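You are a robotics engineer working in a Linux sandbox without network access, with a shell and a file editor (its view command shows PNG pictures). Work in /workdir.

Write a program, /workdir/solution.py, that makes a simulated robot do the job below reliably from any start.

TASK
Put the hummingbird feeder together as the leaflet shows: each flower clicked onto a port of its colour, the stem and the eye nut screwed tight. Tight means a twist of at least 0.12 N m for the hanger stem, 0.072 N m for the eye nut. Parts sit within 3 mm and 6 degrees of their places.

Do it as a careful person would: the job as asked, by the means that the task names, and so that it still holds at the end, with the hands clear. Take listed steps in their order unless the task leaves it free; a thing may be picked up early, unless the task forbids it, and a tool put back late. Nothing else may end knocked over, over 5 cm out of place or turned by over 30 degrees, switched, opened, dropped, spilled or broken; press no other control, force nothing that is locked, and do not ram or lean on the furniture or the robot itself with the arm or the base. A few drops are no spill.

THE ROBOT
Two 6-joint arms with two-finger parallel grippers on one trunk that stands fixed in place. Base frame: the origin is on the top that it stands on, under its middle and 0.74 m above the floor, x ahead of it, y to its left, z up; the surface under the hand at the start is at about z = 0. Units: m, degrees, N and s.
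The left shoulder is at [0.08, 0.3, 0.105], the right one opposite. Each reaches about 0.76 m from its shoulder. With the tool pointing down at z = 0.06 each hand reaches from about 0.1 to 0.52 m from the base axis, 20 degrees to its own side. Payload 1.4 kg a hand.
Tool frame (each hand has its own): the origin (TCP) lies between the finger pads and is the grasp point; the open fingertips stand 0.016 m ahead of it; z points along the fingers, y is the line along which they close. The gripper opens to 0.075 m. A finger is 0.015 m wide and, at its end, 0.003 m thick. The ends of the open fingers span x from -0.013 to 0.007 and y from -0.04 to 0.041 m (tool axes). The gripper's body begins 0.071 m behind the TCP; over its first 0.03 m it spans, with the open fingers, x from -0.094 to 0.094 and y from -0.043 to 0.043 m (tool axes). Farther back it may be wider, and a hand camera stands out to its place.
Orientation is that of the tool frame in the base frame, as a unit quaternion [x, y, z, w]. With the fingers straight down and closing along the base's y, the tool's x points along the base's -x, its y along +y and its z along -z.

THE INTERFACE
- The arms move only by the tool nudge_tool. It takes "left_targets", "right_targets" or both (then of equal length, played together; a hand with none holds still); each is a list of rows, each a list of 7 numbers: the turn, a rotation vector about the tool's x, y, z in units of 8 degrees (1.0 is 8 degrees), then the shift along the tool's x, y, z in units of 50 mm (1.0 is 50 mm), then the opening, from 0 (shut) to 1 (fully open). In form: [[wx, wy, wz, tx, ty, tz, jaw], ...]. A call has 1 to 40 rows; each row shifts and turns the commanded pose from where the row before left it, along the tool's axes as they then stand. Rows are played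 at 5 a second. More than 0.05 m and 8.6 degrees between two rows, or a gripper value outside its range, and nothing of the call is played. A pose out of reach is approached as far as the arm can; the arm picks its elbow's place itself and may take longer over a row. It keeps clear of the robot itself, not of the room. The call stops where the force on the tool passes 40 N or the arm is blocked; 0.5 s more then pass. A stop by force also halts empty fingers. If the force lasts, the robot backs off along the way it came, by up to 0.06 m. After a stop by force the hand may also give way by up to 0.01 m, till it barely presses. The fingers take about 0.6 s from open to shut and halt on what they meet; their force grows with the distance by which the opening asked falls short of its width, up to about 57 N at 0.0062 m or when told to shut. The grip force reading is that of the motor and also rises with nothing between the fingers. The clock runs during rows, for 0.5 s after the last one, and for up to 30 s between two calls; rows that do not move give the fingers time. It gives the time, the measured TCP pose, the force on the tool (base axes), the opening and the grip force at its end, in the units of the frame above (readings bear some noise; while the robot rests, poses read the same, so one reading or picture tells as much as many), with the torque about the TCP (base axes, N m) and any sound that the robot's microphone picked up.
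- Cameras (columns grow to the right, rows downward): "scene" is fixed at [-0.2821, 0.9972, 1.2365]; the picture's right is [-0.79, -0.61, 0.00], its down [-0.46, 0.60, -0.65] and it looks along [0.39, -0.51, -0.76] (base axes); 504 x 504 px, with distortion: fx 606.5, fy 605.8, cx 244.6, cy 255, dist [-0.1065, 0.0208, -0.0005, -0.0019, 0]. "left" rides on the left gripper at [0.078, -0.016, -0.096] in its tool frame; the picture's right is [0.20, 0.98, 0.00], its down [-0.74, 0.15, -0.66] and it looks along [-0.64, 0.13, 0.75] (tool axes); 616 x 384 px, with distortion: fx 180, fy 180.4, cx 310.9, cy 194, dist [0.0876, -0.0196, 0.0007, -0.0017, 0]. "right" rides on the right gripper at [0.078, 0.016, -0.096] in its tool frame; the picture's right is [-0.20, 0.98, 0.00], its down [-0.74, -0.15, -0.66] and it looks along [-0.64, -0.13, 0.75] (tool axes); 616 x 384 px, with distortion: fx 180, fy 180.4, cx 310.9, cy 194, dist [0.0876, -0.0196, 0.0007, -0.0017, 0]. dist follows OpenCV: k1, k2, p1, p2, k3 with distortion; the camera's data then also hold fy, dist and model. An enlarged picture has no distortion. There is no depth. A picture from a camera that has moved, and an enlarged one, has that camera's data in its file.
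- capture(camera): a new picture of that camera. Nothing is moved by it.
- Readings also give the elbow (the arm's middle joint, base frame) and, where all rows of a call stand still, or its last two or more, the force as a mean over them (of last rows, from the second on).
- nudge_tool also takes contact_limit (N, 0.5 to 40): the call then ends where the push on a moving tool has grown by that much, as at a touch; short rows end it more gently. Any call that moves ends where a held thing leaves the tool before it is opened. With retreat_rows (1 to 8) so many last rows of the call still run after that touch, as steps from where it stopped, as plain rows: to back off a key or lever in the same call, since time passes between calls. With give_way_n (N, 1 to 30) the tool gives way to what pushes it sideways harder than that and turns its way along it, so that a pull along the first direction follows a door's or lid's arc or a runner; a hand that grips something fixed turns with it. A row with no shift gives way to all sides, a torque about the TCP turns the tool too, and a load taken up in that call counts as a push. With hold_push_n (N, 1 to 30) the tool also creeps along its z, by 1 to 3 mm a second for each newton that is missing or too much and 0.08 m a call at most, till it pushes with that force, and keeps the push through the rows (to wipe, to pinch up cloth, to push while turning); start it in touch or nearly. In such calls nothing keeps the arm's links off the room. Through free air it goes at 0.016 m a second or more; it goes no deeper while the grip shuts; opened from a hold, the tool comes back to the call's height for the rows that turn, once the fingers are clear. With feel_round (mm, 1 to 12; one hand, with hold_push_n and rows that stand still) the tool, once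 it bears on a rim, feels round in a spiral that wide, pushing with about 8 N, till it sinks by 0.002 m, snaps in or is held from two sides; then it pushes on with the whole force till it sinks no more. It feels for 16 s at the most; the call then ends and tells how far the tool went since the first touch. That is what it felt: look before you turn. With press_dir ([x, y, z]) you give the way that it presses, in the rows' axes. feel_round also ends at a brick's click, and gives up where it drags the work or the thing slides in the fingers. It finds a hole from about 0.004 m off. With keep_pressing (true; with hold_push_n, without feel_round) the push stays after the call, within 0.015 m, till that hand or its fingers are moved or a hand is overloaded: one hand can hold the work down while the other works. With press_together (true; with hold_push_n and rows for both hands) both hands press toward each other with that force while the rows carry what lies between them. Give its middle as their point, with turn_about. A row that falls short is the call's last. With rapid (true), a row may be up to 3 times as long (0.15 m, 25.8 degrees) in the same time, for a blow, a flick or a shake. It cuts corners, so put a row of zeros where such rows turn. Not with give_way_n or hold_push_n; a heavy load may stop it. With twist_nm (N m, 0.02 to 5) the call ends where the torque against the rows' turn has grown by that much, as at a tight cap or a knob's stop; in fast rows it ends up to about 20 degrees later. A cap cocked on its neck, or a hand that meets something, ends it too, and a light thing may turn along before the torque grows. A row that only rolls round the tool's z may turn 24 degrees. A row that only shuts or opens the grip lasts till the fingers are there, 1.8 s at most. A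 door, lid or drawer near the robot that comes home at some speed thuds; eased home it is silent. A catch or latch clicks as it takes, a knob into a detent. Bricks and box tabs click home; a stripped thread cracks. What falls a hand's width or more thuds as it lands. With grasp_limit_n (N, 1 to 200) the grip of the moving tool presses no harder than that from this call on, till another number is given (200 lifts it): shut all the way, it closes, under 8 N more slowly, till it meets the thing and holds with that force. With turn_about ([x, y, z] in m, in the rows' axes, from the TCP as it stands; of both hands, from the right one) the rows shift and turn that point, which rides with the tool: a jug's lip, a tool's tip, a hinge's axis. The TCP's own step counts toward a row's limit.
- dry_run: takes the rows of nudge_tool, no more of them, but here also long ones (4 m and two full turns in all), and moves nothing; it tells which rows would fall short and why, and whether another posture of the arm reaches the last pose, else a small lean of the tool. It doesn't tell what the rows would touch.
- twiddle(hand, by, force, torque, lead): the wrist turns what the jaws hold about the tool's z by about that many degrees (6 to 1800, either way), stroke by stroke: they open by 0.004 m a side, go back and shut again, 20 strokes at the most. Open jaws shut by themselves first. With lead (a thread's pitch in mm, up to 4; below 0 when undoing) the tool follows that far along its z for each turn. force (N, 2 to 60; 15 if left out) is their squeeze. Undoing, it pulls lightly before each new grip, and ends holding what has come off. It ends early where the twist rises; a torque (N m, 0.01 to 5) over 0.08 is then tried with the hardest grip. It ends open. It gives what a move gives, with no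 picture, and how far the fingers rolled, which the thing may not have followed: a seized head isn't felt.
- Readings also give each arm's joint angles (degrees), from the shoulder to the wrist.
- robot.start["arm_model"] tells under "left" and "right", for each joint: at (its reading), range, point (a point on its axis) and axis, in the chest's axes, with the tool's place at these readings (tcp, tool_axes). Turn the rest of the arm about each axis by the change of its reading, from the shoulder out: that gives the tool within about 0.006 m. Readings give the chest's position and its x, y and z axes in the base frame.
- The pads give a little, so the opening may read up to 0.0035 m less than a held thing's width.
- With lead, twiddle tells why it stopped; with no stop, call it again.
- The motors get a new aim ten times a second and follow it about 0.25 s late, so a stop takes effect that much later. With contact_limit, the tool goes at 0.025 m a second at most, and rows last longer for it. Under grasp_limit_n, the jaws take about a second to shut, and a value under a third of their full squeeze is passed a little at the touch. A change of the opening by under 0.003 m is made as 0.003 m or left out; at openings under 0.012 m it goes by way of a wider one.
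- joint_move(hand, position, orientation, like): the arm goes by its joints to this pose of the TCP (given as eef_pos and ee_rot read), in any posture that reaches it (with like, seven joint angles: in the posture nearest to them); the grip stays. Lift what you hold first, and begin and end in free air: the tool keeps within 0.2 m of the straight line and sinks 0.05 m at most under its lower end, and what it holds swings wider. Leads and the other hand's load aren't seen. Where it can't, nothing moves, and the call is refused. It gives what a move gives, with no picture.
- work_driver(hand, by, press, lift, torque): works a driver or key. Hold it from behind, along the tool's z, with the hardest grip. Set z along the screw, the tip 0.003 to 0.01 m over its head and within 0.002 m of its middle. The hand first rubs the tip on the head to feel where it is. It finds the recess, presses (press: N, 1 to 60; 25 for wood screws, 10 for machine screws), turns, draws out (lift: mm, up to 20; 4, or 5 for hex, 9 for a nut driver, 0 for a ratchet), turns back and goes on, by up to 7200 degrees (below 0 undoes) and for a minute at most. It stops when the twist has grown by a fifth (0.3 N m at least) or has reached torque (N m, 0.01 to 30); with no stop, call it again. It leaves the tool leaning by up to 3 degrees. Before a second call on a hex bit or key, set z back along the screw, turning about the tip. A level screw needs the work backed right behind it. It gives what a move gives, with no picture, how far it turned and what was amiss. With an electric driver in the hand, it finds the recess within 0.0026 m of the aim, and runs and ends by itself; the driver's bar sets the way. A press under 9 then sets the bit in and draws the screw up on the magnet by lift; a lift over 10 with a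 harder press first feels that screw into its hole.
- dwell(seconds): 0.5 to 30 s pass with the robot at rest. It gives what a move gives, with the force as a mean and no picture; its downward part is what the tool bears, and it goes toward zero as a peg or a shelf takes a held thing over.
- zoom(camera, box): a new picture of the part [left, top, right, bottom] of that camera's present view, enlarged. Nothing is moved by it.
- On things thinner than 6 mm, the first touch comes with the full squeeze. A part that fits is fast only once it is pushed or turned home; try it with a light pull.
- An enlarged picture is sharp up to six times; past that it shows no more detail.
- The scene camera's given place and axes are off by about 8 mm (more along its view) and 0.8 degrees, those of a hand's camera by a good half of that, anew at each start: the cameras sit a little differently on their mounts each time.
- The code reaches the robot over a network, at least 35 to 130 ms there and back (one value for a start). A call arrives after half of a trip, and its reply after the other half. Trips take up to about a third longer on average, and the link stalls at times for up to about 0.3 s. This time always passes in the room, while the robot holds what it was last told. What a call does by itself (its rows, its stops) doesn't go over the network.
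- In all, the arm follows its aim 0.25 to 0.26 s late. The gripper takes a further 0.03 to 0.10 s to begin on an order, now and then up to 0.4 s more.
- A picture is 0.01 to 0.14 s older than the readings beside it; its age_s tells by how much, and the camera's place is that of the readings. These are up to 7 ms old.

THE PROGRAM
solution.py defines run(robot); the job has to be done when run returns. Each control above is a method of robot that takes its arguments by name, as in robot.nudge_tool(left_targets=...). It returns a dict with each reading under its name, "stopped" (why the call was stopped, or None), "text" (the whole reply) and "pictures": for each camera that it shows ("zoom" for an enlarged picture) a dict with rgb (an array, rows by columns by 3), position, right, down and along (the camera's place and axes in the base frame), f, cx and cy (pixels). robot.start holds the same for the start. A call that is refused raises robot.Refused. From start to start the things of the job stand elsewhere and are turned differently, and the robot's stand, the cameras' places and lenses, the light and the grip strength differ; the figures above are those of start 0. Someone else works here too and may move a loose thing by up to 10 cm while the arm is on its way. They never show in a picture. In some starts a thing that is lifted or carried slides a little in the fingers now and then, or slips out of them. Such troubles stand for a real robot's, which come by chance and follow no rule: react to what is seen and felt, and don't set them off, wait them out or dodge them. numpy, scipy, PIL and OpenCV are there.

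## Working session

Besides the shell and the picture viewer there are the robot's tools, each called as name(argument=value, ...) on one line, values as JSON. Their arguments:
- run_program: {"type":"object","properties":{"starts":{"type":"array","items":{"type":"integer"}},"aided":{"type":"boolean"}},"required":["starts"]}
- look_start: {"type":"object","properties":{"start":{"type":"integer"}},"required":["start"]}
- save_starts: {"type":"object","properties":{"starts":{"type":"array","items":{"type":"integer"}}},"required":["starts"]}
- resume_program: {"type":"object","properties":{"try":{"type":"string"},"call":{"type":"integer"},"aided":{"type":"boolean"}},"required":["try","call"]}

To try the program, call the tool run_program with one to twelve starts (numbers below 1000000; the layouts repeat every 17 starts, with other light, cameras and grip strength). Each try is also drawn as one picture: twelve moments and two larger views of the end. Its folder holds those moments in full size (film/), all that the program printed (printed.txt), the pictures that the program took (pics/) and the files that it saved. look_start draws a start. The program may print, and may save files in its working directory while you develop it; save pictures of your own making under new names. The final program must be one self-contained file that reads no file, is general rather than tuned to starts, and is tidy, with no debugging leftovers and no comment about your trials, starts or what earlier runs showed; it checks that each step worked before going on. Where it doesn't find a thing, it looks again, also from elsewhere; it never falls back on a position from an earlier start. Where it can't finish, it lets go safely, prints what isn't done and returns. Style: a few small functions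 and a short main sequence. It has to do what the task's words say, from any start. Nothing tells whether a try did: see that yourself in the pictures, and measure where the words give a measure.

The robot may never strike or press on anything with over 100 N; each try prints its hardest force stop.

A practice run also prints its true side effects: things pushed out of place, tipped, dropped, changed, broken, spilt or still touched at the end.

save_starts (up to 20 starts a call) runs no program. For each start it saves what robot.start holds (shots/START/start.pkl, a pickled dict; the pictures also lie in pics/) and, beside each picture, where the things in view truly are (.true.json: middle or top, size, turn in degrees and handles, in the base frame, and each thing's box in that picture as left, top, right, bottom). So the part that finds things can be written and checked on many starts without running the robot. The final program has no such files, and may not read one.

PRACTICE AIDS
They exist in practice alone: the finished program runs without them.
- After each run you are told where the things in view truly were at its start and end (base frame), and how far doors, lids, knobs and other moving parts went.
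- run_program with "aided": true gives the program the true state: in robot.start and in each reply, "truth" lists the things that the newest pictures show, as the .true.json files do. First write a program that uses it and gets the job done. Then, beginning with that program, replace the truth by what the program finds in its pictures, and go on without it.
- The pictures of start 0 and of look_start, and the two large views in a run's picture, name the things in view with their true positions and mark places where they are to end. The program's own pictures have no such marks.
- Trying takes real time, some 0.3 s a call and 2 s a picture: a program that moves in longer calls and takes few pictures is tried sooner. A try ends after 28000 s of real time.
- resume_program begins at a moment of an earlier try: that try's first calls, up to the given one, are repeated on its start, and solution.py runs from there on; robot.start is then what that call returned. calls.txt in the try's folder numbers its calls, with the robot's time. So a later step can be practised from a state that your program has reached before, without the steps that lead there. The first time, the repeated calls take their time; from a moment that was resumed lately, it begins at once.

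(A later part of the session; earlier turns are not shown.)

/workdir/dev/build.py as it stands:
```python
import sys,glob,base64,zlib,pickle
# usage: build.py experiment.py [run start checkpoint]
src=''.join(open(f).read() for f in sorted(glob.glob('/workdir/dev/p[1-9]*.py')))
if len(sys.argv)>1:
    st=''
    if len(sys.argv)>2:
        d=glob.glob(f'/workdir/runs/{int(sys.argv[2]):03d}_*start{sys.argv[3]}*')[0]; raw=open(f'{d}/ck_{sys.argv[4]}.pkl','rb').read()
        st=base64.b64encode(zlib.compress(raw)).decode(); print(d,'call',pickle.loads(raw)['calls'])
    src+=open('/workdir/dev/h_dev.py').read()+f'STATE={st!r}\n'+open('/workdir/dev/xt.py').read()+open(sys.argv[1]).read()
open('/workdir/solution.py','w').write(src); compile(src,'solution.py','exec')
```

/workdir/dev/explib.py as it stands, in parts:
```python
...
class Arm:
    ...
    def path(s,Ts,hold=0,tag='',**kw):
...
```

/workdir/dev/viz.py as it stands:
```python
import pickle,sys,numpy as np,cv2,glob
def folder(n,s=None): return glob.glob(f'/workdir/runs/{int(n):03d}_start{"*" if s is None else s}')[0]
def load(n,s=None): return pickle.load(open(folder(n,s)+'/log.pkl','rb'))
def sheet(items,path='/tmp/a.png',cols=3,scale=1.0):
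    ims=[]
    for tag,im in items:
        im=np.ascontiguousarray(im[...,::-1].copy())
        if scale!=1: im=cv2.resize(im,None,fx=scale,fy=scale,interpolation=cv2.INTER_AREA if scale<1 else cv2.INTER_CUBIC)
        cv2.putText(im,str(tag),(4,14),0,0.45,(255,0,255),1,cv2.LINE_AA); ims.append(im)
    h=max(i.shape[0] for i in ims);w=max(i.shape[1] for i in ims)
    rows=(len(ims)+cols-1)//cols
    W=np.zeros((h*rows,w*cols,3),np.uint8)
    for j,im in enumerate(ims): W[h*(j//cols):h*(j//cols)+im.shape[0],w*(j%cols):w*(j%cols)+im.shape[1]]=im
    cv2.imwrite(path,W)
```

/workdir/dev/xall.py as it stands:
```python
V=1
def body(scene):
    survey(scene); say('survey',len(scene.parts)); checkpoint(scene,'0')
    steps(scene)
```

View /tmp/a.png

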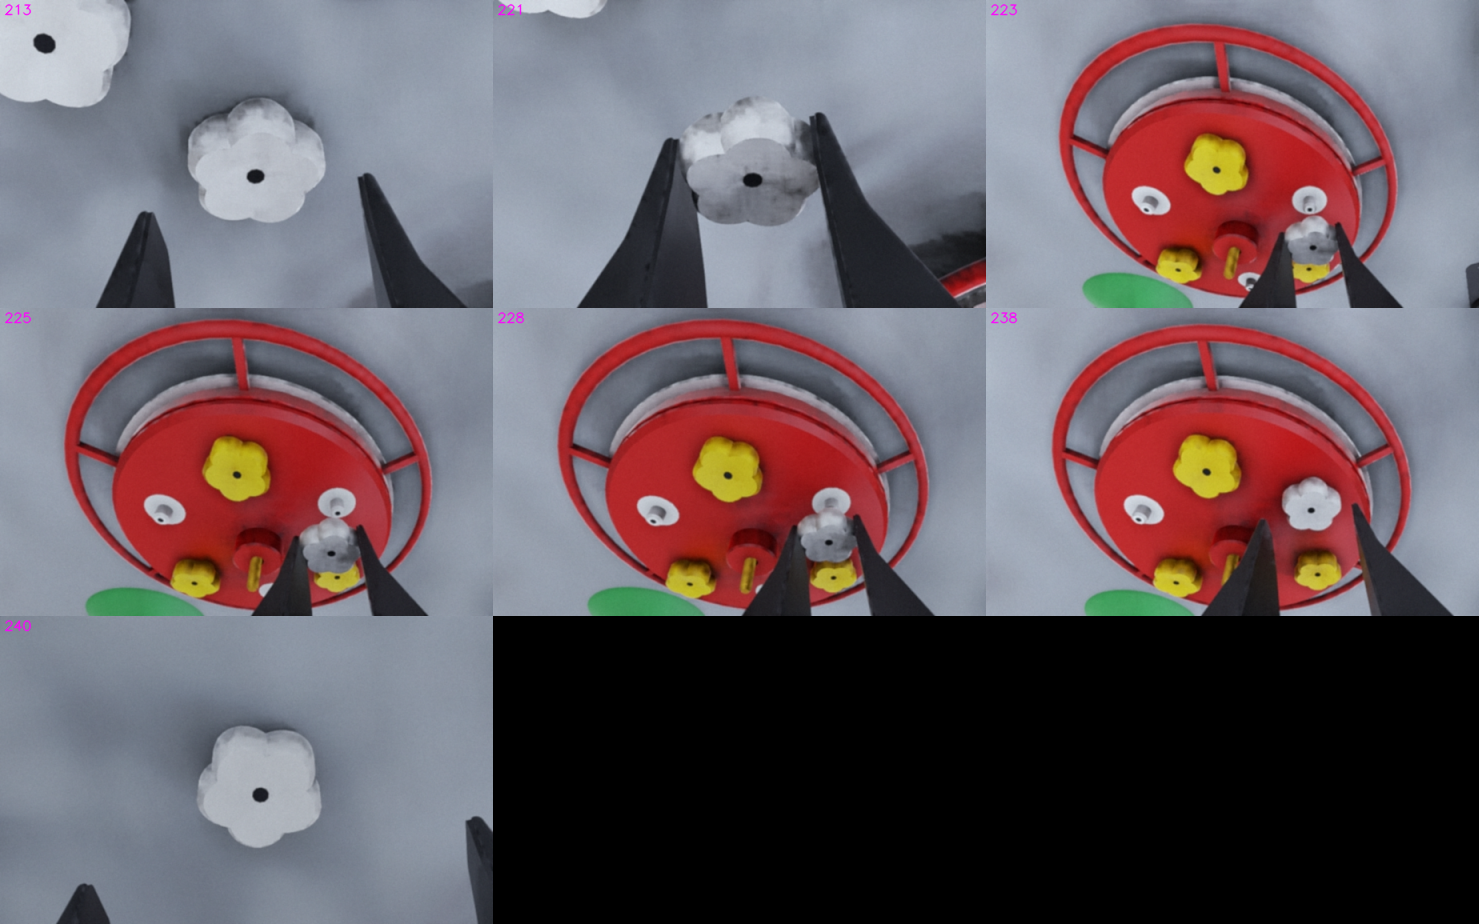

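```bash
cd /workdir/dev; grep -n 'CK\|FAILED\|twist' ../runs/021_start10/printed.txt | cut -c1-100 | sed -n '8,22p'; grep -A12 'CK 12' ../runs/021_start10/printed.txt | cut -c1-140;  sed -n '1,40p' ../runs/021_start10/calls.txt | tr '\n' ';' | cut -c1-700; sed -n '190,194p;219,222p' ../runs/021_start10/calls.txt; wc -l ../runs/021_start10/calls.txt
```

```text
44:[208 280s] CK 7 mount white flower
120:[432 582s] FAILED: the white flower does not go on
130:[463 622s] CK 8 mount white flower
156:[566 757s] FAILED: out of the right arm's reach
168:[605 818s] CK 9 mount white flower
173:[631 865s] CK 10 mount sealing ring
178:[667 918s] CK 11 mount hanger stem
179:[756 1085s] twist True 16 0.23 150.4
180:[758 1086s] CK 12 screw hanger stem
199:[934 1336s] FAILED: out of the left arm's reach
214:[1099 1629s] FAILED: out of the left arm's reach
233:[1264 1872s] FAILED: out of the left arm's reach
248:[1398 2068s] FAILED: out of the left arm's reach
267:[1572 2309s] FAILED: out of the left arm's reach
284:[1717 2519s] FAILED: out of the left arm's reach
[758 1086s] CK 12 screw hanger stem
[769 1108s] bring left [-55.   8. -19.  -9.  -3.  -4.] lean 24 w 22.5
[776 1116s] aligned [0. 0.] [ 0.5 -0.8 53.3] tilt [-0.8  1.3] F [1.0, -3.3, 2.3]
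[777 1118s] tap [ 0.8 -0.7 41.6] tilt [-0.3  0.9] F [2.3, -3.4, 2.6]
[800 1152s] aligned [0. 0.] [-1.6  0.7 56.3] tilt [-0.2  0.2] F [-1.0, 1.0, 5.6]
[801 1154s] tap [-1.2  0.4 55.7] tilt [-0.7  0.9] F [-1.9, 2.1, 12.7]
[823 1184s] aligned [1.6 0. ] [-0.1  0.2 56.1] tilt [-0.1  0.3] F [-0.4, -0.6, 5.9]
[824 1186s] tap [ 0.2 -0.1 55.6] tilt [-0.6  1. ] F [-1.0, 2.8, 9.5]
[846 1214s] aligned [0.5 1.5] [-0.7  1.9 56.1] tilt [-0.2 -0. ] F [0.2, -0.5, 6.8]
[847 1216s] tap [-0.2  1.6 55.6] tilt [-1.   1.3] F [-0.5, 1.6, 12.6]
[869 1245s] aligned [-1.3  0.9] [-1.5 -1.8 56. ] tilt [-1.4 -1.5] F [-2.5, 2.5, -1.2]
[870 1247s] tap [ 0.4 -2.6 43.6] tilt [ 0.4 -3.2] F [-1.1, 2.7, -1.2]
[893 1279s] aligned [-1.3 -0.9] [-1.8 -2.  56.2] tilt [-0.4 -0.3] F [-4.9, 2.9, -1.7]
1 1.8 s nudge_tool;2 5.2 s nudge_tool;3 5.4 s zoom;4 5.5 s zoom;5 8.2 s nudge_tool;6 8.3 s zoom;7 8.4 s zoom;8 8.6 s zoom;9 8.7 s zoom;10 11.4 s nudge_tool;11 11.5 s zoom;12 11.6 s zoom;13 13.9 s nudge_tool;14 14.0 s zoom;15 14.3 s zoom;16 17.0 s nudge_tool;17 17.2 s zoom;18 17.3 s zoom;19 17.5 s zoom;20 17.6 s zoom;21 20.3 s nudge_tool;22 20.4 s zoom;23 20.5 s zoom;24 22.8 s nudge_tool;25 22.9 s zoom;26 23.0 s zoom;27 25.7 s nudge_tool;28 25.8 s zoom;29 26.0 s zoom;30 26.1 s zoom;31 26.3 s zoom;32 28.9 s nudge_tool;33 29.1 s zoom;34 29.2 s zoom;35 59.2 s nudge_tool;36 63.0 s nudge_tool;37 63.2 s zoom;38 64.9 s nudge_tool;39 65.0 s zoom;40 66.5 s nudge_tool;
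190 257.9 s nudge_tool
191 259.5 s nudge_tool
192 259.6 s zoom
193 262.6 s nudge_tool
194 262.7 s zoom
219 292.6 s zoom
220 295.5 s nudge_tool
221 295.6 s zoom
222 297.2 s nudge_tool
1717 ../runs/021_start10/calls.txt
```

```bash
cd /workdir/dev; cat > raw.py <<'EOF'
from viz import *
import os
def files(d):
    calls=[int(l.split()[0]) for l in open(d+'/calls.txt') if 'zoom' in l]
    fs=sorted(glob.glob(d+'/pics/*_zoom.png'),key=lambda f:int(os.path.basename(f).split('_')[0]))
    return dict(zip(calls[-len(fs):],fs))
if __name__=='__main__':
    d=folder(sys.argv[1],sys.argv[2]); sel=[]; sc=.8; cols=3
    for a in sys.argv[3:]:
        if a[0]=='s': sc=float(a[1:])
        elif a[0]=='c': cols=int(a[1:])
        else: sel+=range(int(a.split('-')[0]),int(a.split('-')[-1])+1)
    F=files(d); sheet([(n,cv2.imread(F[n])[...,::-1]) for n in sel if n in F][:16],cols=cols,scale=sc)
EOF
python3 raw.py 21 10 758-784 s0.8
```

```text
(no output)
```

View /tmp/a.png

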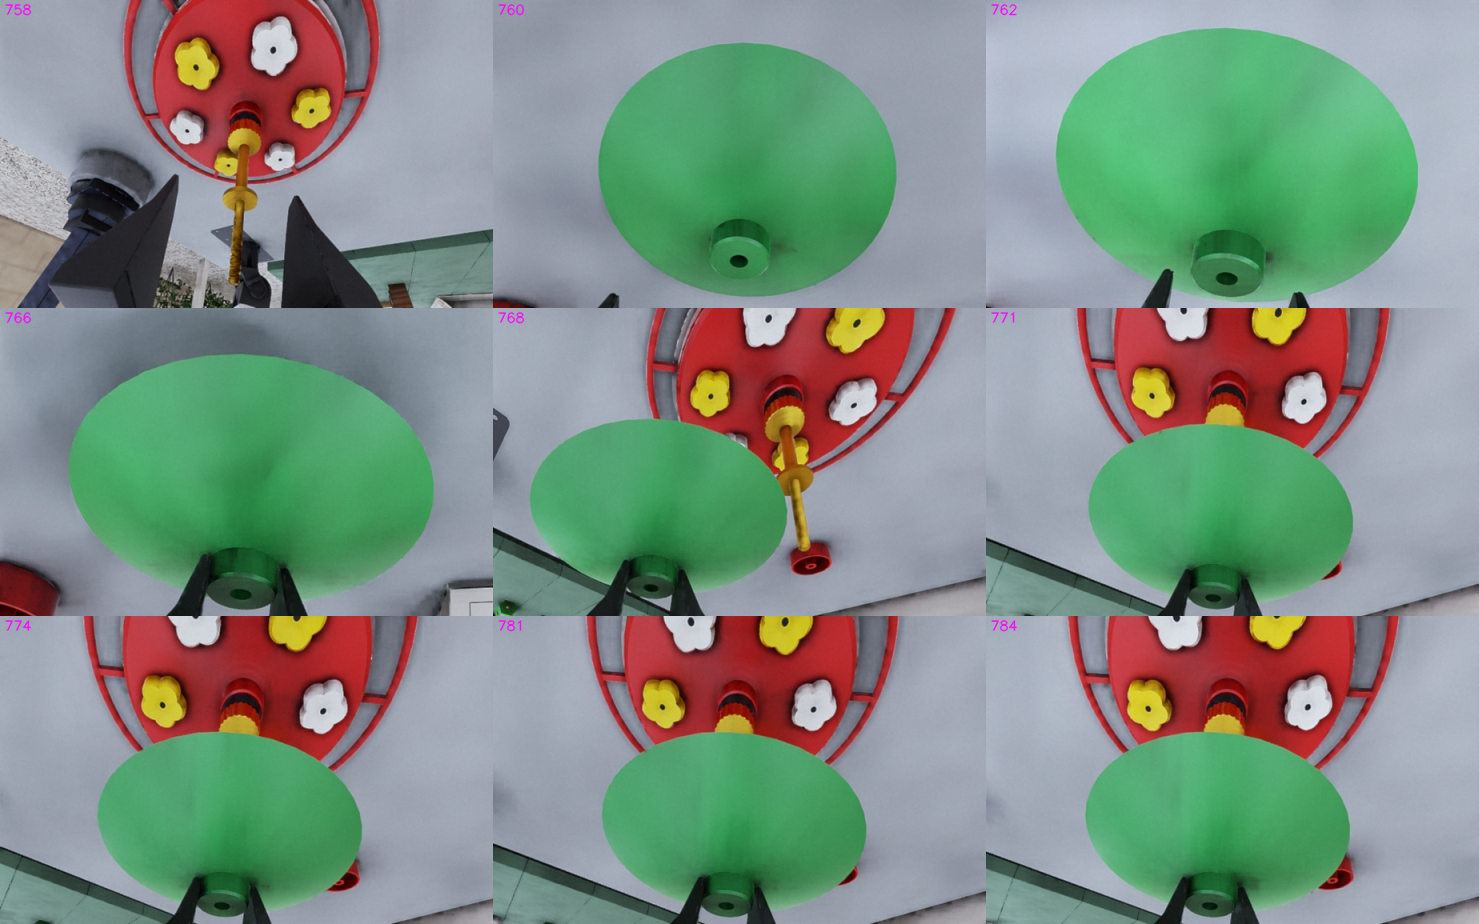

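```bash
cd /workdir/dev; wc -l p*.py h_dev.py xt.py xall.py build.py; free -m; cat p1_kin.py p2_shapes.py
```

```text
  150 p1_kin.py
   81 p2_shapes.py
  210 p3_vision.py
   76 p3b_cal.py
  243 p4_motion.py
  140 p5_scene.py
  191 p6_pick.py
  206 p7_mount.py
   24 p8_main.py
   68 h_dev.py
   26 xt.py
    4 xall.py
   10 build.py
 1429 total
               total        used        free      shared  buff/cache   available
Mem:            3984         323        3554          13         326        3660
Swap:              0           0           0
import itertools
from typing import NamedTuple

import cv2
import numpy as np
from scipy.linalg import block_diag
from scipy.ndimage import gaussian_filter1d, map_coordinates
from scipy.optimize import least_squares, nnls
from scipy.spatial.transform import Rotation

# ------------------------------------------------------------------ geometry

MM = 1e-3
DEG = np.pi / 180
UP = np.array([0.0, 0.0, 1.0])


def rot(axis, angle):
    """Rotation about axis 0, 1 or 2 (x, y, z); a stack of them for an array of angles."""
    c, s = np.cos(angle), np.sin(angle)
    i, j = (axis + 1) % 3, (axis + 2) % 3
    R = np.zeros(np.shape(angle) + (3, 3))
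    R[..., axis, axis] = 1
    R[..., i, i], R[..., i, j], R[..., j, i], R[..., j, j] = c, -s, s, c
    return R


def turn(vector):
    return Rotation.from_rotvec(vector).as_matrix()


def turn_vector(R):
    return Rotation.from_matrix(R).as_rotvec()


def unit(v):
    return np.asarray(v, float) / np.linalg.norm(v, axis=-1, keepdims=True)


def pose(p=(0, 0, 0), R=np.eye(3)):
    T = np.zeros(np.shape(R)[:-2] + (4, 4))
    T[..., :3, :3], T[..., :3, 3], T[..., 3, 3] = R, p, 1
    return T


inv = np.linalg.inv


def apply(T, points):
    return np.asarray(points) @ np.swapaxes(T[..., :3, :3], -1, -2) + (T[:3, 3] if T.ndim == 2 else T[:, None, :3, 3])


def nudged(T, x):
    """T shifted by x[:3] and turned about its own origin by x[3:], both in the outer frame."""
    return pose(T[:3, 3] + x[:3], turn(x[3:]) @ T[:3, :3])


def pose_error(T, reference):
    """The shift and turn that nudge the reference to T."""
    return np.concatenate([T[..., :3, 3] - reference[..., :3, 3],
                           turn_vector(T[..., :3, :3] @ np.swapaxes(reference[..., :3, :3], -1, -2))], -1)


def lifted(T, height):
    return pose(UP * height) @ T


def swung(T, centre, angle, axis=UP):
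    """T turned about the line through centre."""
    return pose(centre, turn(axis * angle)) @ pose(-np.asarray(centre)) @ T


def heading(v):
    return np.arctan2(v[1], v[0])


def wrapped(angle, period=2 * np.pi):
    return (angle + period / 2) % period - period / 2


def first(entry):
    return entry[0]


def slant(a, b=UP):
    return np.arccos(np.clip(np.dot(a, b), -1, 1))


# ---------------------------------------------------------------- kinematics
# Joints are in radians from the posture with the upper arm upright and the tool pointing down.

SIDE = {"left": 1.0, "right": -1.0}
TOOL_DOWN = np.diag([-1.0, 1.0, -1.0])
WRIST_TO_TCP = np.array([0.044, 0.0, 0.1663])
JOINT_LOW = np.array([-140, -84, -85, -175, -84, -114]) * DEG
JOINT_HIGH = np.array([140, 114, 82, -3.5, 84, 114]) * DEG


def arm_base(hand):
    return np.array([0.06, 0.3 * SIDE[hand], 0.0])


def skeleton(hand, q):
    """Shoulder, elbow, forearm end and wrist centre, and the tool pose, for one posture or a stack."""
    q = np.asarray(q).T
    swing = rot(2, q[0])
    hand_axes = swing @ rot(1, q[1] + q[2] + q[3])
    shoulder = arm_base(hand) + swing @ [0.02, 0, 0.105]
    elbow = shoulder + swing @ rot(1, q[1]) @ [0, 0, 0.264]
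    knuckle = elbow + swing @ rot(1, q[1] + q[2]) @ [0.245, 0, 0.06]
    wrist = knuckle + hand_axes @ [0, 0, -0.074]
    R = hand_axes @ rot(0, q[4]) @ rot(2, q[5]) @ TOOL_DOWN
    return shoulder, elbow, knuckle, wrist, pose(wrist + R @ WRIST_TO_TCP, R)


def forward(hand, q):
    return skeleton(hand, q)[-1]


def inverse(hand, T, stretch=0.97):
    """Joints for a tool pose; NaN where it lies beyond the arm's length."""
    wrist = T[:3, 3] - T[:3, :3] @ WRIST_TO_TCP - arm_base(hand)
    swing = heading(wrist)
    M = rot(2, -swing) @ T[:3, :3] @ TOOL_DOWN
    pitch, side, roll = np.arctan2(M[0, 2], M[2, 2]), -np.arcsin(np.clip(M[1, 2], -1, 1)), np.arctan2(M[1, 0], M[1, 1])
    x = np.hypot(wrist[0], wrist[1]) - 0.02 + 0.074 * np.sin(pitch)
    z = wrist[2] - 0.105 + 0.074 * np.cos(pitch)
    upper, fore = 0.264, np.hypot(0.245, 0.06)
    c = (x * x + z * z - upper ** 2 - fore ** 2) / (2 * upper * fore)
    if abs(c) > stretch:
        return np.full(6, np.nan)
    bend = np.arccos(c)
    shoulder = np.arctan2(x, z) - np.arctan2(fore * np.sin(bend), upper + fore * c)
    elbow = bend - np.arctan2(0.245, 0.06)
    return np.array([swing, shoulder, elbow, pitch - shoulder - elbow, side, roll])


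def joint_margin(q):
    """Degrees left to the nearest joint limit over all postures q; negative when out of reach."""
    q = np.asarray(q)
    return -90.0 if np.isnan(q).any() else min((q - JOINT_LOW).min(), (JOINT_HIGH - q).min()) / DEG


def tool_axes(yaw, lean):
    """Tool that points down and, by lean, toward the heading yaw; the camera is then behind and below."""
    return rot(2, yaw) @ rot(1, -lean) @ TOOL_DOWN


def bearing(hand, point):
    return heading(np.asarray(point)[:2] - arm_base(hand)[:2])


# --------------------------------------------------------------------- parts
# Sizes are written in mm. A part's frame lies on the table under it, with z up.


def around(radius, n):
    return radius * rot(2, np.arange(n) * 2 * np.pi / n)[:, :2, 0]


def circle(radius, z, at=(0, 0), n=48):
    return np.c_[around(radius, n) + at, np.full(n, z)] * MM


def lathe(*profile, at=(0, 0), n=48):
    """A convex piece, turned from (radius, z) pairs."""
    return np.vstack([circle(radius, z, at, n) for radius, z in profile])


def hoop(section, n):
    """The convex pieces of a ring with the given (radius, z) section."""
    cuts = np.stack([circle(radius, z, n=n) for radius, z in section], 1)
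    return [np.vstack(pair) for pair in zip(cuts, np.roll(cuts, 1, 0))]


def moved(T, pieces):
    return [apply(T, piece) for piece in pieces]


def pieces_of(shape):
    return [piece for _, pieces in shape for piece in pieces]


class Kind(NamedTuple):
    name: str
    shape: list  # (colour, convex pieces), the lowest first, whose outline shows against what lies behind
    body: list  # (radius, bottom, top) of the cylinders that enclose it
    patch: tuple  # colour, height, inner and outer radius of its patch from above, and its least contrast
    period: float = 0  # degrees after which it looks the same again; 0 for a round thing


def flower_shape(colour, profile):
    return [(colour, [lathe(*profile, at=at, n=24) for at in around(7.3, 5)]), ("black", [circle(1.85, 11)])]


def hand_shape(width):
    """The fingers and their carriage in the tool's frame."""
    cuts = [[(x, y, z) for x in xs for y in (-0.5, thick)] for z, xs, thick in ((16.5, (-5, 7.5), 3.5), (-24, (-18, 8), 12), (-62, (-85, 9), 28))]
    cuts = np.array(cuts) * MM + (0, width / 2, 0)
    carriage = np.array(list(itertools.product((-95, 10), (-45, 45), (-62, -90)))) * MM
    return [np.vstack(cuts[k:k + 2]) * (1, side, 1) for k in (0, 1) for side in (1, -1)] + [carriage]


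PETAL = [(4, 0), (6.7, 2.5), (7.6, 5.5), (7.6, 8.5), (7.3, 11)]
PORTS = [(colour, at) for colour, at in zip(["yellow", "white"] * 3, around(53, 6))]
SPOKE = np.vstack([circle(2, r, at=(0, 4), n=8)[:, [2, 0, 1]] for r in (79, 101)])
EYE = moved(pose(UP * 28 * MM, rot(0, 90 * DEG)), hoop(around(2, 12) + (11, 0), 12))
NUT_PIECES = [lathe((11.9, 0), (13, 1.1), (13, 12.2), (4, 18.3))] + EYE
NUT_LYING = pose([-14 * MM, 0, 13 * MM], rot(1, 90 * DEG) @ rot(2, 90 * DEG))

BASIN = Kind("basin", [("white", [lathe((83, 27), (83, 30.3), n=96), lathe((74.4, 30), (74.4, 42.5), n=96)]),
                       ("yellow", [lathe((2.8, 43), (2.8, 84))])],
             [(83, 0, 43), (3, 0, 84)], ("white", 35, 0, 78, 4))
RING = Kind("perch ring", [("red", hoop(around(2.9, 12) + (101, 3), 36) + hoop([(76, 0), (76, 10.8), (79.5, 0), (79.5, 10.8)], 36)
                            + [SPOKE @ rot(2, k * 60 * DEG) for k in range(6)])],
            [(104, 0, 11)], ("red", 5, 72, 106, 20), 60)
COVER = Kind("cover", [("red", [lathe((77, 0), (79, 2.5), (76, 6), n=96), lathe((13, 6), (13, 22))])]
             + [(colour, [circle(10.2, 6, at), lathe((3.5, 6), (3.5, 14), at=at)]) for colour, at in PORTS],
             [(79, 0, 14), (13, 0, 22)], ("red", 5, 0, 77, 50), 120)
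YELLOW = Kind("yellow flower", flower_shape("yellow", PETAL), [(14, 0, 11)], ("yellow", 7, 0, 12, 50), 72)
WHITE = Kind("white flower", flower_shape("white", PETAL[2:]), [(14, 0, 11)], ("white", 9, 0, 11, 8), 72)  # its foot lies in shade
SEAL = Kind("sealing ring", [("black", [lathe((11.55, 0), (12, 0.45), (12, 7.55), (11.55, 8))])], [(12, 0, 8)], ("black", 4, 0, 10, 50))
STEM = Kind("hanger stem", [("yellow", [lathe((11.9, 0), (13, 1.1), (13, 12.5), (4, 18.3)), lathe((3.9, 18), (3.9, 66)),
                                        lathe((4, 64), (11, 67.6), (11, 70)), lathe((2.8, 70), (2.8, 121))])],
            [(13, 0, 18), (4, 0, 121), (11, 64, 70)], ("yellow", 7, 0, 11, 35))
GUARD = Kind("rain guard", [("green", [lathe((60, 0), (60, 1), (12, 19), n=96), lathe((12, 19), (12, 28))])],
             [(60, 0, 8), (40, 0, 16), (12, 0, 28)], ("green", 3, 0, 58, 30))
MOAT = Kind("ant moat", [("red", [lathe((26, 0), (28, 1.5), (28, 26))])], [(28, 0, 27)], ("red", 13, 0, 25, 35))
NUT = Kind("eye nut", [("yellow", moved(NUT_LYING, NUT_PIECES))], [(22, 0, 26)], ("yellow", 13, 0, 18, 25), 360)
LARGE = [COVER, BASIN, RING, GUARD, MOAT]
KIT = LARGE + [STEM] + [YELLOW] * 3 + [NUT, SEAL] + [WHITE] * 3
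```

```bash
cd /workdir/dev; cat p3_vision.py p3b_cal.py
```

```text
# -------------------------------------------------------------------- vision

# How far a part may be from where it is expected: shift and turn along its x, y and z.
ROUGHLY = (0.02, 0.02, 0.015, 0.06, 0.06, 0.5)
ON_TABLE = (0.02, 0.02, 0.003, 0.015, 0.015, 0.5)


class Picture:
    """An undistorted picture with the pose of its camera, and the arm and posture it was taken from."""

    def __init__(self, data, camera, hand=None, q=None):
        self.rgb, self.camera, self.hand, self.q = data["rgb"].astype(np.float32), camera, hand, q
        self.f, self.centre = data["f"], np.array([data["cx"], data["cy"]])
        self.size = np.array(self.rgb.shape[1::-1])
        r, g, b = cv2.split(self.rgb)
        self.shade = dict(red=r - g, green=g - r, yellow=np.minimum(r, g) - b, white=np.minimum(r, g),
                          black=-np.maximum(np.maximum(r, g), b))
        self.dark = self.shade["black"] > -65
        self.screen = np.zeros(self.dark.shape, np.uint8)  # where the hand, or what it holds, hides the view

    def hide(self, pieces, T):
        self.screen = self.screen | silhouette(self, pieces, T)[2]

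    def pixels(self, points):
        P = apply(inv(self.camera), points)
        return P[..., :2] / np.maximum(P[..., 2:], 0.01) * self.f + self.centre

    def ray(self, pixel):
        return unit(self.camera[:3, :3] @ np.r_[(pixel - self.centre) / self.f, 1])

    def inside(self, pixels, border=3):
        return ((pixels > border) & (pixels < self.size - 1 - border)).all(-1)


def sample(image, pixels, order=1):
    return map_coordinates(image, [pixels[..., 1], pixels[..., 0]], order=order, mode="nearest")


def silhouette(picture, pieces, T):
    """The pieces' corners in space, the two ends of each side of their outlines, and the mask that they cover."""
    points = apply(T, np.vstack(pieces))
    pixels = picture.pixels(points).astype(np.float32)
    mask, sides, first = np.zeros(picture.dark.shape, np.uint8), [], 0
    for piece in pieces:
        hull = first + cv2.convexHull(pixels[first:first + len(piece)], returnPoints=False)[:, 0]
        cv2.fillConvexPoly(mask, np.int32(pixels[hull] * 16), 1, shift=4)
        sides.append([hull, np.r_[hull[1:], hull[0]]])
        first += len(piece)
    return points, np.hstack(sides), mask


def outline(picture, pieces, T, screen):
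    """Points along the part of the pieces' outline that is in view, its outward normals, and the screen with the pieces added."""
    points, (a, b), mask = silhouette(picture, pieces, T)
    side = picture.pixels(points[b]) - picture.pixels(points[a])
    length = np.linalg.norm(side, axis=1) + 1e-9
    run = np.cumsum(length)
    along = np.arange(0.5, run[-1], np.clip(run[-1] / 150, 1.5, 6))
    k = np.searchsorted(run, along)
    points = points[b[k]] + (points[a[k]] - points[b[k]]) * ((run[k] - along) / length[k])[:, None]
    normals = side[k, ::-1] * (1, -1) / length[k, None]
    beside = picture.pixels(points) + 2 * normals
    keep = picture.inside(beside) & (sample(mask | screen, beside, 0) == 0)
    return points[keep], normals[keep], mask | screen


def edge_offsets(picture, colour, pixels, normals, reach):
    """How far along each normal the colour ends, and whether it clearly does; NaN where a finger is in the way."""
    steps = np.arange(-reach - 2, reach + 2.1, 0.5)
    profile = sample(picture.shade[colour], pixels[:, None] + normals[:, None] * steps[:, None])
    fall = -2 * gaussian_filter1d(profile, 2, axis=1, order=1)
    k = 2 + np.argmax((fall * np.exp(-0.5 * (steps / reach) ** 2))[:, 2:-2], axis=1)
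    before, peak, after = (fall[np.arange(len(k)), k + d] for d in (-1, 0, 1))
    offsets = steps[k] + 0.25 * np.clip((before - after) / np.minimum(before - 2 * peak + after, -1e-6), -2, 2)
    if colour != "black":
        hidden = sample(picture.dark, pixels + normals * (offsets[:, None] + 3), 0) | sample(picture.dark, pixels - normals, 0)
        offsets[hidden] = np.nan
    return offsets, peak > 4


def fit(picture, shape, guess, spread, doubt=0.008):
    """Pull a shape onto its edges in the picture, from a guess that is off by up to doubt.
    Gives the pose, its covariance and the share of the outline that lies on an edge."""
    T, axes = guess, block_diag(guess[:3, :3], guess[:3, :3], 1)
    prior = axes * np.r_[spread, 0.3] ** -2 @ axes.T
    reach = np.clip(doubt * picture.f / np.linalg.norm(T[:3, 3] - picture.camera[:3, 3]), 3, 40)
    for reach in np.geomspace(reach, 2.5, 6):
        slopes, offsets, clear, screen = [], [], [], picture.screen
        for colour, pieces in reversed(shape):
            points, normals, screen = outline(picture, pieces, T, screen)
            if not colour:
                continue
            offset, strong = edge_offsets(picture, colour, picture.pixels(points), normals, reach)
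            P = apply(inv(picture.camera), points)
            push = np.c_[normals, -(normals * P[:, :2]).sum(1) / P[:, 2]] * picture.f / P[:, 2:] @ picture.camera[:3, :3].T
            slopes.append(np.c_[push, np.cross(points - T[:3, 3], push), np.ones(len(P))])
            offsets.append(offset)
            clear.append(strong)
        slopes, offsets, clear = np.vstack(slopes), np.hstack(offsets), np.hstack(clear)
        shown = ~np.isnan(offsets)
        J, y = slopes[shown & clear], offsets[shown & clear]
        drift, step = np.r_[pose_error(T, guess), 0], np.zeros(7)
        for scale in np.geomspace(reach, reach / 4, 4):
            weight = 1 / (1 + ((y - J @ step) / scale) ** 2) / (scale ** 2 * max(0.5, len(y) / 150))
            information = J.T * weight @ J + prior
            step = np.linalg.solve(information, J.T * weight @ y - prior @ drift)
        T = nudged(T, step[:6])
    return T, inv(information)[:6, :6], (abs(y - J @ step) < 0.6 + picture.f / 600).sum() / max(shown.sum(), 15)


def best_turn(picture, kind, guess):
    """The turn about z and the small shift that put most of a part's colours where the picture has them."""
    shifts = np.mgrid[-2:3, -2:3, :1].reshape(3, -1).T * (3.5 if kind.period == 360 else 2) * MM
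    turns = rot(2, np.arange(-kind.period / 2, kind.period / 2, min(kind.period / 12, 10)) * DEG)
    poses = guess @ pose(shifts, turns[:, None].repeat(len(shifts), 1)).reshape(-1, 4, 4)
    score = 0
    for colour, pieces in (entry for entry in kind.shape if entry[0]):
        marks = np.vstack([0.3 * p.mean(0) + 0.7 * p[::1 + sum(map(len, pieces)) // 60] for p in pieces])
        score = score + sample(picture.shade[colour], picture.pixels(apply(poses, marks)), 0).mean(1)
    return poses[np.argmax(score)]


def match(picture, kind, guess, spread, doubt=0.008):
    """Fit a part whose turn about z is not known."""
    if 0 < kind.period < 360:
        guess = fit(picture, kind.shape[:1], guess, spread, doubt)[0]
    if kind.period:
        guess, doubt = best_turn(picture, kind, guess), 0.004
    return fit(picture, kind.shape, guess, spread, doubt)


def patch_votes(picture, kind, grid, cell):
    """For each cell of a grid on the table, how clearly a patch like the part stands out there from plain surroundings."""
    colour, height, inner, outer, least = kind.patch
    points = grid + UP * height * MM
    pixels = picture.pixels(points).astype(np.float32)
    valid = picture.inside(pixels) & (unit(picture.camera[:3, 3] - points)[..., 2] > 0.4)
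    robot = cv2.remap(np.uint8(picture.dark), pixels, None, cv2.INTER_NEAREST)
    if colour == "black":
        robot = cv2.morphologyEx(robot, cv2.MORPH_OPEN, np.ones((11, 11)))
    shade, valid = cv2.remap(picture.shade[colour], pixels, None, cv2.INTER_LINEAR), np.float32(valid & (robot == 0))
    n = int((outer + 20) * MM / cell)
    radius = np.hypot(*np.mgrid[-n:n + 1, -n:n + 1]) * cell / MM

    def means(zone, *images):
        share, *sums = (cv2.filter2D(valid * image, -1, np.float32(zone / zone.sum())) for image in (1, *images))
        return [np.where(share > 0.5, total / np.maximum(share, 0.1), np.nan) for total in sums]

    around_it, square = means((radius > outer + 7) & (radius < outer + 20), shade, shade ** 2)
    contrast = means((radius >= inner) & (radius <= outer), shade)[0] - around_it
    return np.nan_to_num(contrast / (abs(contrast) + least + 2 * np.sqrt(abs(square - around_it ** 2))) - 0.15)


def patches(pictures, kind, centre, reach, most):
    """The places within reach of centre where the pictures best agree on a patch like the part."""
    outer = kind.patch[3] * MM
    cell = max(0.003, outer / 14)
    margin = int((outer + 0.02) / cell)
    x, y = (np.arange(-n, n + 1) * cell for n in np.int32(np.full(2, reach) / cell) + margin)
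    grid = np.dstack(np.meshgrid(centre[0] + x, centre[1] + y, 0))
    inner = np.s_[margin:-margin, margin:-margin]
    votes, grid, found = sum(patch_votes(picture, kind, grid, cell) for picture in pictures)[inner], grid[inner], []
    while len(found) < most and votes.max() > 0:
        found.append(grid[np.unravel_index(votes.argmax(), votes.shape)])
        votes[np.linalg.norm(grid - found[-1], axis=-1) < outer + 0.015] = 0
    return found


def stands_alone(picture, kind, T):
    """Whether what was fitted has the part's hue and lies on a plain surface."""
    mask = silhouette(picture, kind.shape[0][1], T)[2]
    width = max(2, int(0.004 * picture.f / np.linalg.norm(T[:3, 3] - picture.camera[:3, 3])))
    near, far = (cv2.dilate(mask, np.ones((3, 3)), iterations=k * width) for k in (1, 3))
    band = picture.rgb[(far > near) & ~picture.dark]
    if len(band) < 10 or not mask.any():
        return False
    plain = np.ptp(band, axis=1) < 0.25 * band.max(1)
    if plain.mean() < 0.5:
        return False
    r, g, b = np.median(picture.rgb[(mask > 0) & (~picture.dark | (kind is SEAL))], axis=0) / np.median(band[plain], axis=0)
    return {"yellow": 0.86 < g / r < 1.05 if kind is YELLOW else 0.65 < g / r < 0.89, "red": g < 0.6 * r, "green": g > 1.3 * r,
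            "white": min(r, g, b) > 0.85, "black": max(r, g, b) < 0.5}[kind.patch[0]]


def detect(picture, kind, centre, reach, most, spread=ON_TABLE):
    """Pose, covariance and score of each likely part of a kind within reach of centre."""
    fits = [match(picture, kind, pose(place), spread) for place in patches([picture], kind, centre, reach, most)]
    return [(T, covariance, score) for T, covariance, score in fits
            if score > 0.55 and abs(T[2, 3]) < 3 * spread[2] and stands_alone(picture, kind, T)]


LEAFLET_SLOPE = np.arctan2(0.143, 0.265)
LEAFLET_PRINT = {"red": [(150, 58), (150, 128), (50, 120), (-52, 35), (-52, 120), (-150, 120), (-52, 232), (-150, 218), (48, 27)],
                 "green": [(150, 24), (-50, 65), (-148, 155), (-138, 52), (-165, 52)]}


def find_leaflet(pictures):
    """The pose of the middle of the leaflet's front edge, from the red and green of its drawings."""
    tries = np.mgrid[0.34:0.7:0.015, -0.5:0.7:0.012, -0.35:0.36:0.07].reshape(3, -1).T
    for finer in (0.3, 0.1, 0):
        poses, score = pose(tries * (1, 1, 0), rot(2, tries[:, 2])), 0
        for colour, marks in LEAFLET_PRINT.items():
            points = apply(poses, np.insert(marks, 0, 0, axis=1) * MM @ rot(1, LEAFLET_SLOPE).T)
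            for picture in pictures:
                pixels = picture.pixels(points)
                score = score + (np.clip(sample(picture.shade[colour], pixels, 0), 0, 50) * picture.inside(pixels)).sum(1)
        tries = tries[np.argmax(score)] + np.mgrid[-5:6, -5:6, -5:6].reshape(3, -1).T * finer * np.array([0.015, 0.012, 0.07])
    return poses[np.argmax(score)]


# --------------------------------------------------------------- calibration
# Per arm: six joint offsets, then the shift and turn of its base, then those of its camera.

USUAL_ERRORS = np.r_[np.zeros(10), -0.9 * DEG, np.zeros(7)]
ERROR_SPREAD = np.r_[np.array([0.5, 0.5, 0.8, 2.5, 1.2, 2]) * DEG, np.array([10, 3, 3]) * MM, np.array([0.2, 0.25, 0.05]) * DEG,
                     np.full(3, 5 * MM), np.full(3, 0.35 * DEG)]
FINGERTIPS = np.array([[6.1, -39, 13.7], [6.1, 39, 13.7]]) * MM


def true_stand(hand, errors):
    return nudged(pose(arm_base(hand)), errors[6:12]) @ pose(-arm_base(hand))


def true_tool(hand, errors, q):
    return true_stand(hand, errors) @ forward(hand, q + errors[:6])


def camera_mount(hand, errors):
    right, along = unit([0.2025 * SIDE[hand], 0.9793, 0]), unit([-0.6423, 0.1324 * SIDE[hand], 0.755])
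    axes = Rotation.from_matrix(np.c_[right, np.cross(along, right), along]).as_matrix()
    return nudged(pose([0.078, -0.0162 * SIDE[hand], -0.0965], axes), errors[12:])


class Sighting(NamedTuple):
    hand: str
    q: np.ndarray
    seen: np.ndarray  # the part's pose in the camera's frame
    weight: np.ndarray  # turns its errors of place and tilt into standard deviations


def sighting(picture, T, covariance):
    floor = np.diag(np.r_[[1 * MM] * 3, [0.3 * DEG] * 2] ** 2)
    return Sighting(picture.hand, picture.q, inv(picture.camera) @ T, inv(np.linalg.cholesky(covariance[:5, :5] + floor)))


def calibrate(groups, tips):
    """The arms' errors that make all sightings of each part (a group) agree on one upright pose on the table."""
    index = np.repeat(np.arange(len(groups)), [len(group) for group in groups])
    hands, q, seen, weight = map(np.array, zip(*itertools.chain(*groups)))

    def unpack(x):
        return dict(zip(SIDE, USUAL_ERRORS + ERROR_SPREAD * x.reshape(2, -1)))

    def poses(errors):
        T = np.zeros_like(seen)
        for hand, e in errors.items():
            T[hands == hand] = true_tool(hand, e, q[hands == hand]) @ camera_mount(hand, e) @ seen[hands == hand]
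        return T

    def misfit(x):
        errors = unpack(x[:36])
        T = poses(errors)
        off = np.c_[T[:, :2, 3] - x[36:].reshape(-1, 2)[index] / 100, T[:, 2, 3], -T[:, 1, 2], T[:, 0, 2]]
        off = (weight @ off[..., None])[..., 0]
        size = (off ** 2).sum(1, keepdims=True) / 10 + 1e-9
        tip_off = [(unit(apply(inv(camera_mount(hand, errors[hand])), FINGERTIPS)) - rays).ravel() / 0.001 for hand, rays in tips.items()]
        return np.hstack([(off * np.sqrt(np.log1p(size) / size)).ravel(), *tip_off, x[:36]])

    T = poses(unpack(np.zeros(36)))
    x = np.r_[np.zeros(36), np.ravel([np.median(T[index == k, :2, 3], axis=0) * 100 for k in range(len(groups))])]
    x = least_squares(misfit, x, max_nfev=40, ftol=1e-4).x
    return unpack(x[:36]), x[36:].reshape(-1, 2) / 100


def fingertip_rays(pictures):
    """The directions of the open fingers' two tips, from pictures of them before different backgrounds."""
    picture, rays = pictures[0], []
    dark = np.max([-p.shade["black"] for p in pictures], axis=0) < 110
    dark = cv2.morphologyEx(np.uint8(dark), cv2.MORPH_OPEN, np.ones((3, 3)))
    rows, columns = np.nonzero(dark)
    for half in (columns < picture.centre[0], columns > picture.centre[0]):
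        end = np.argsort(rows[half], kind="stable")[:int(picture.f ** 2 / 4000)]
        rays.append(np.r_[(np.array([columns[half][end].mean(), rows[half][end].mean()]) - picture.centre) / picture.f, 1])
    return unit(rays)
```

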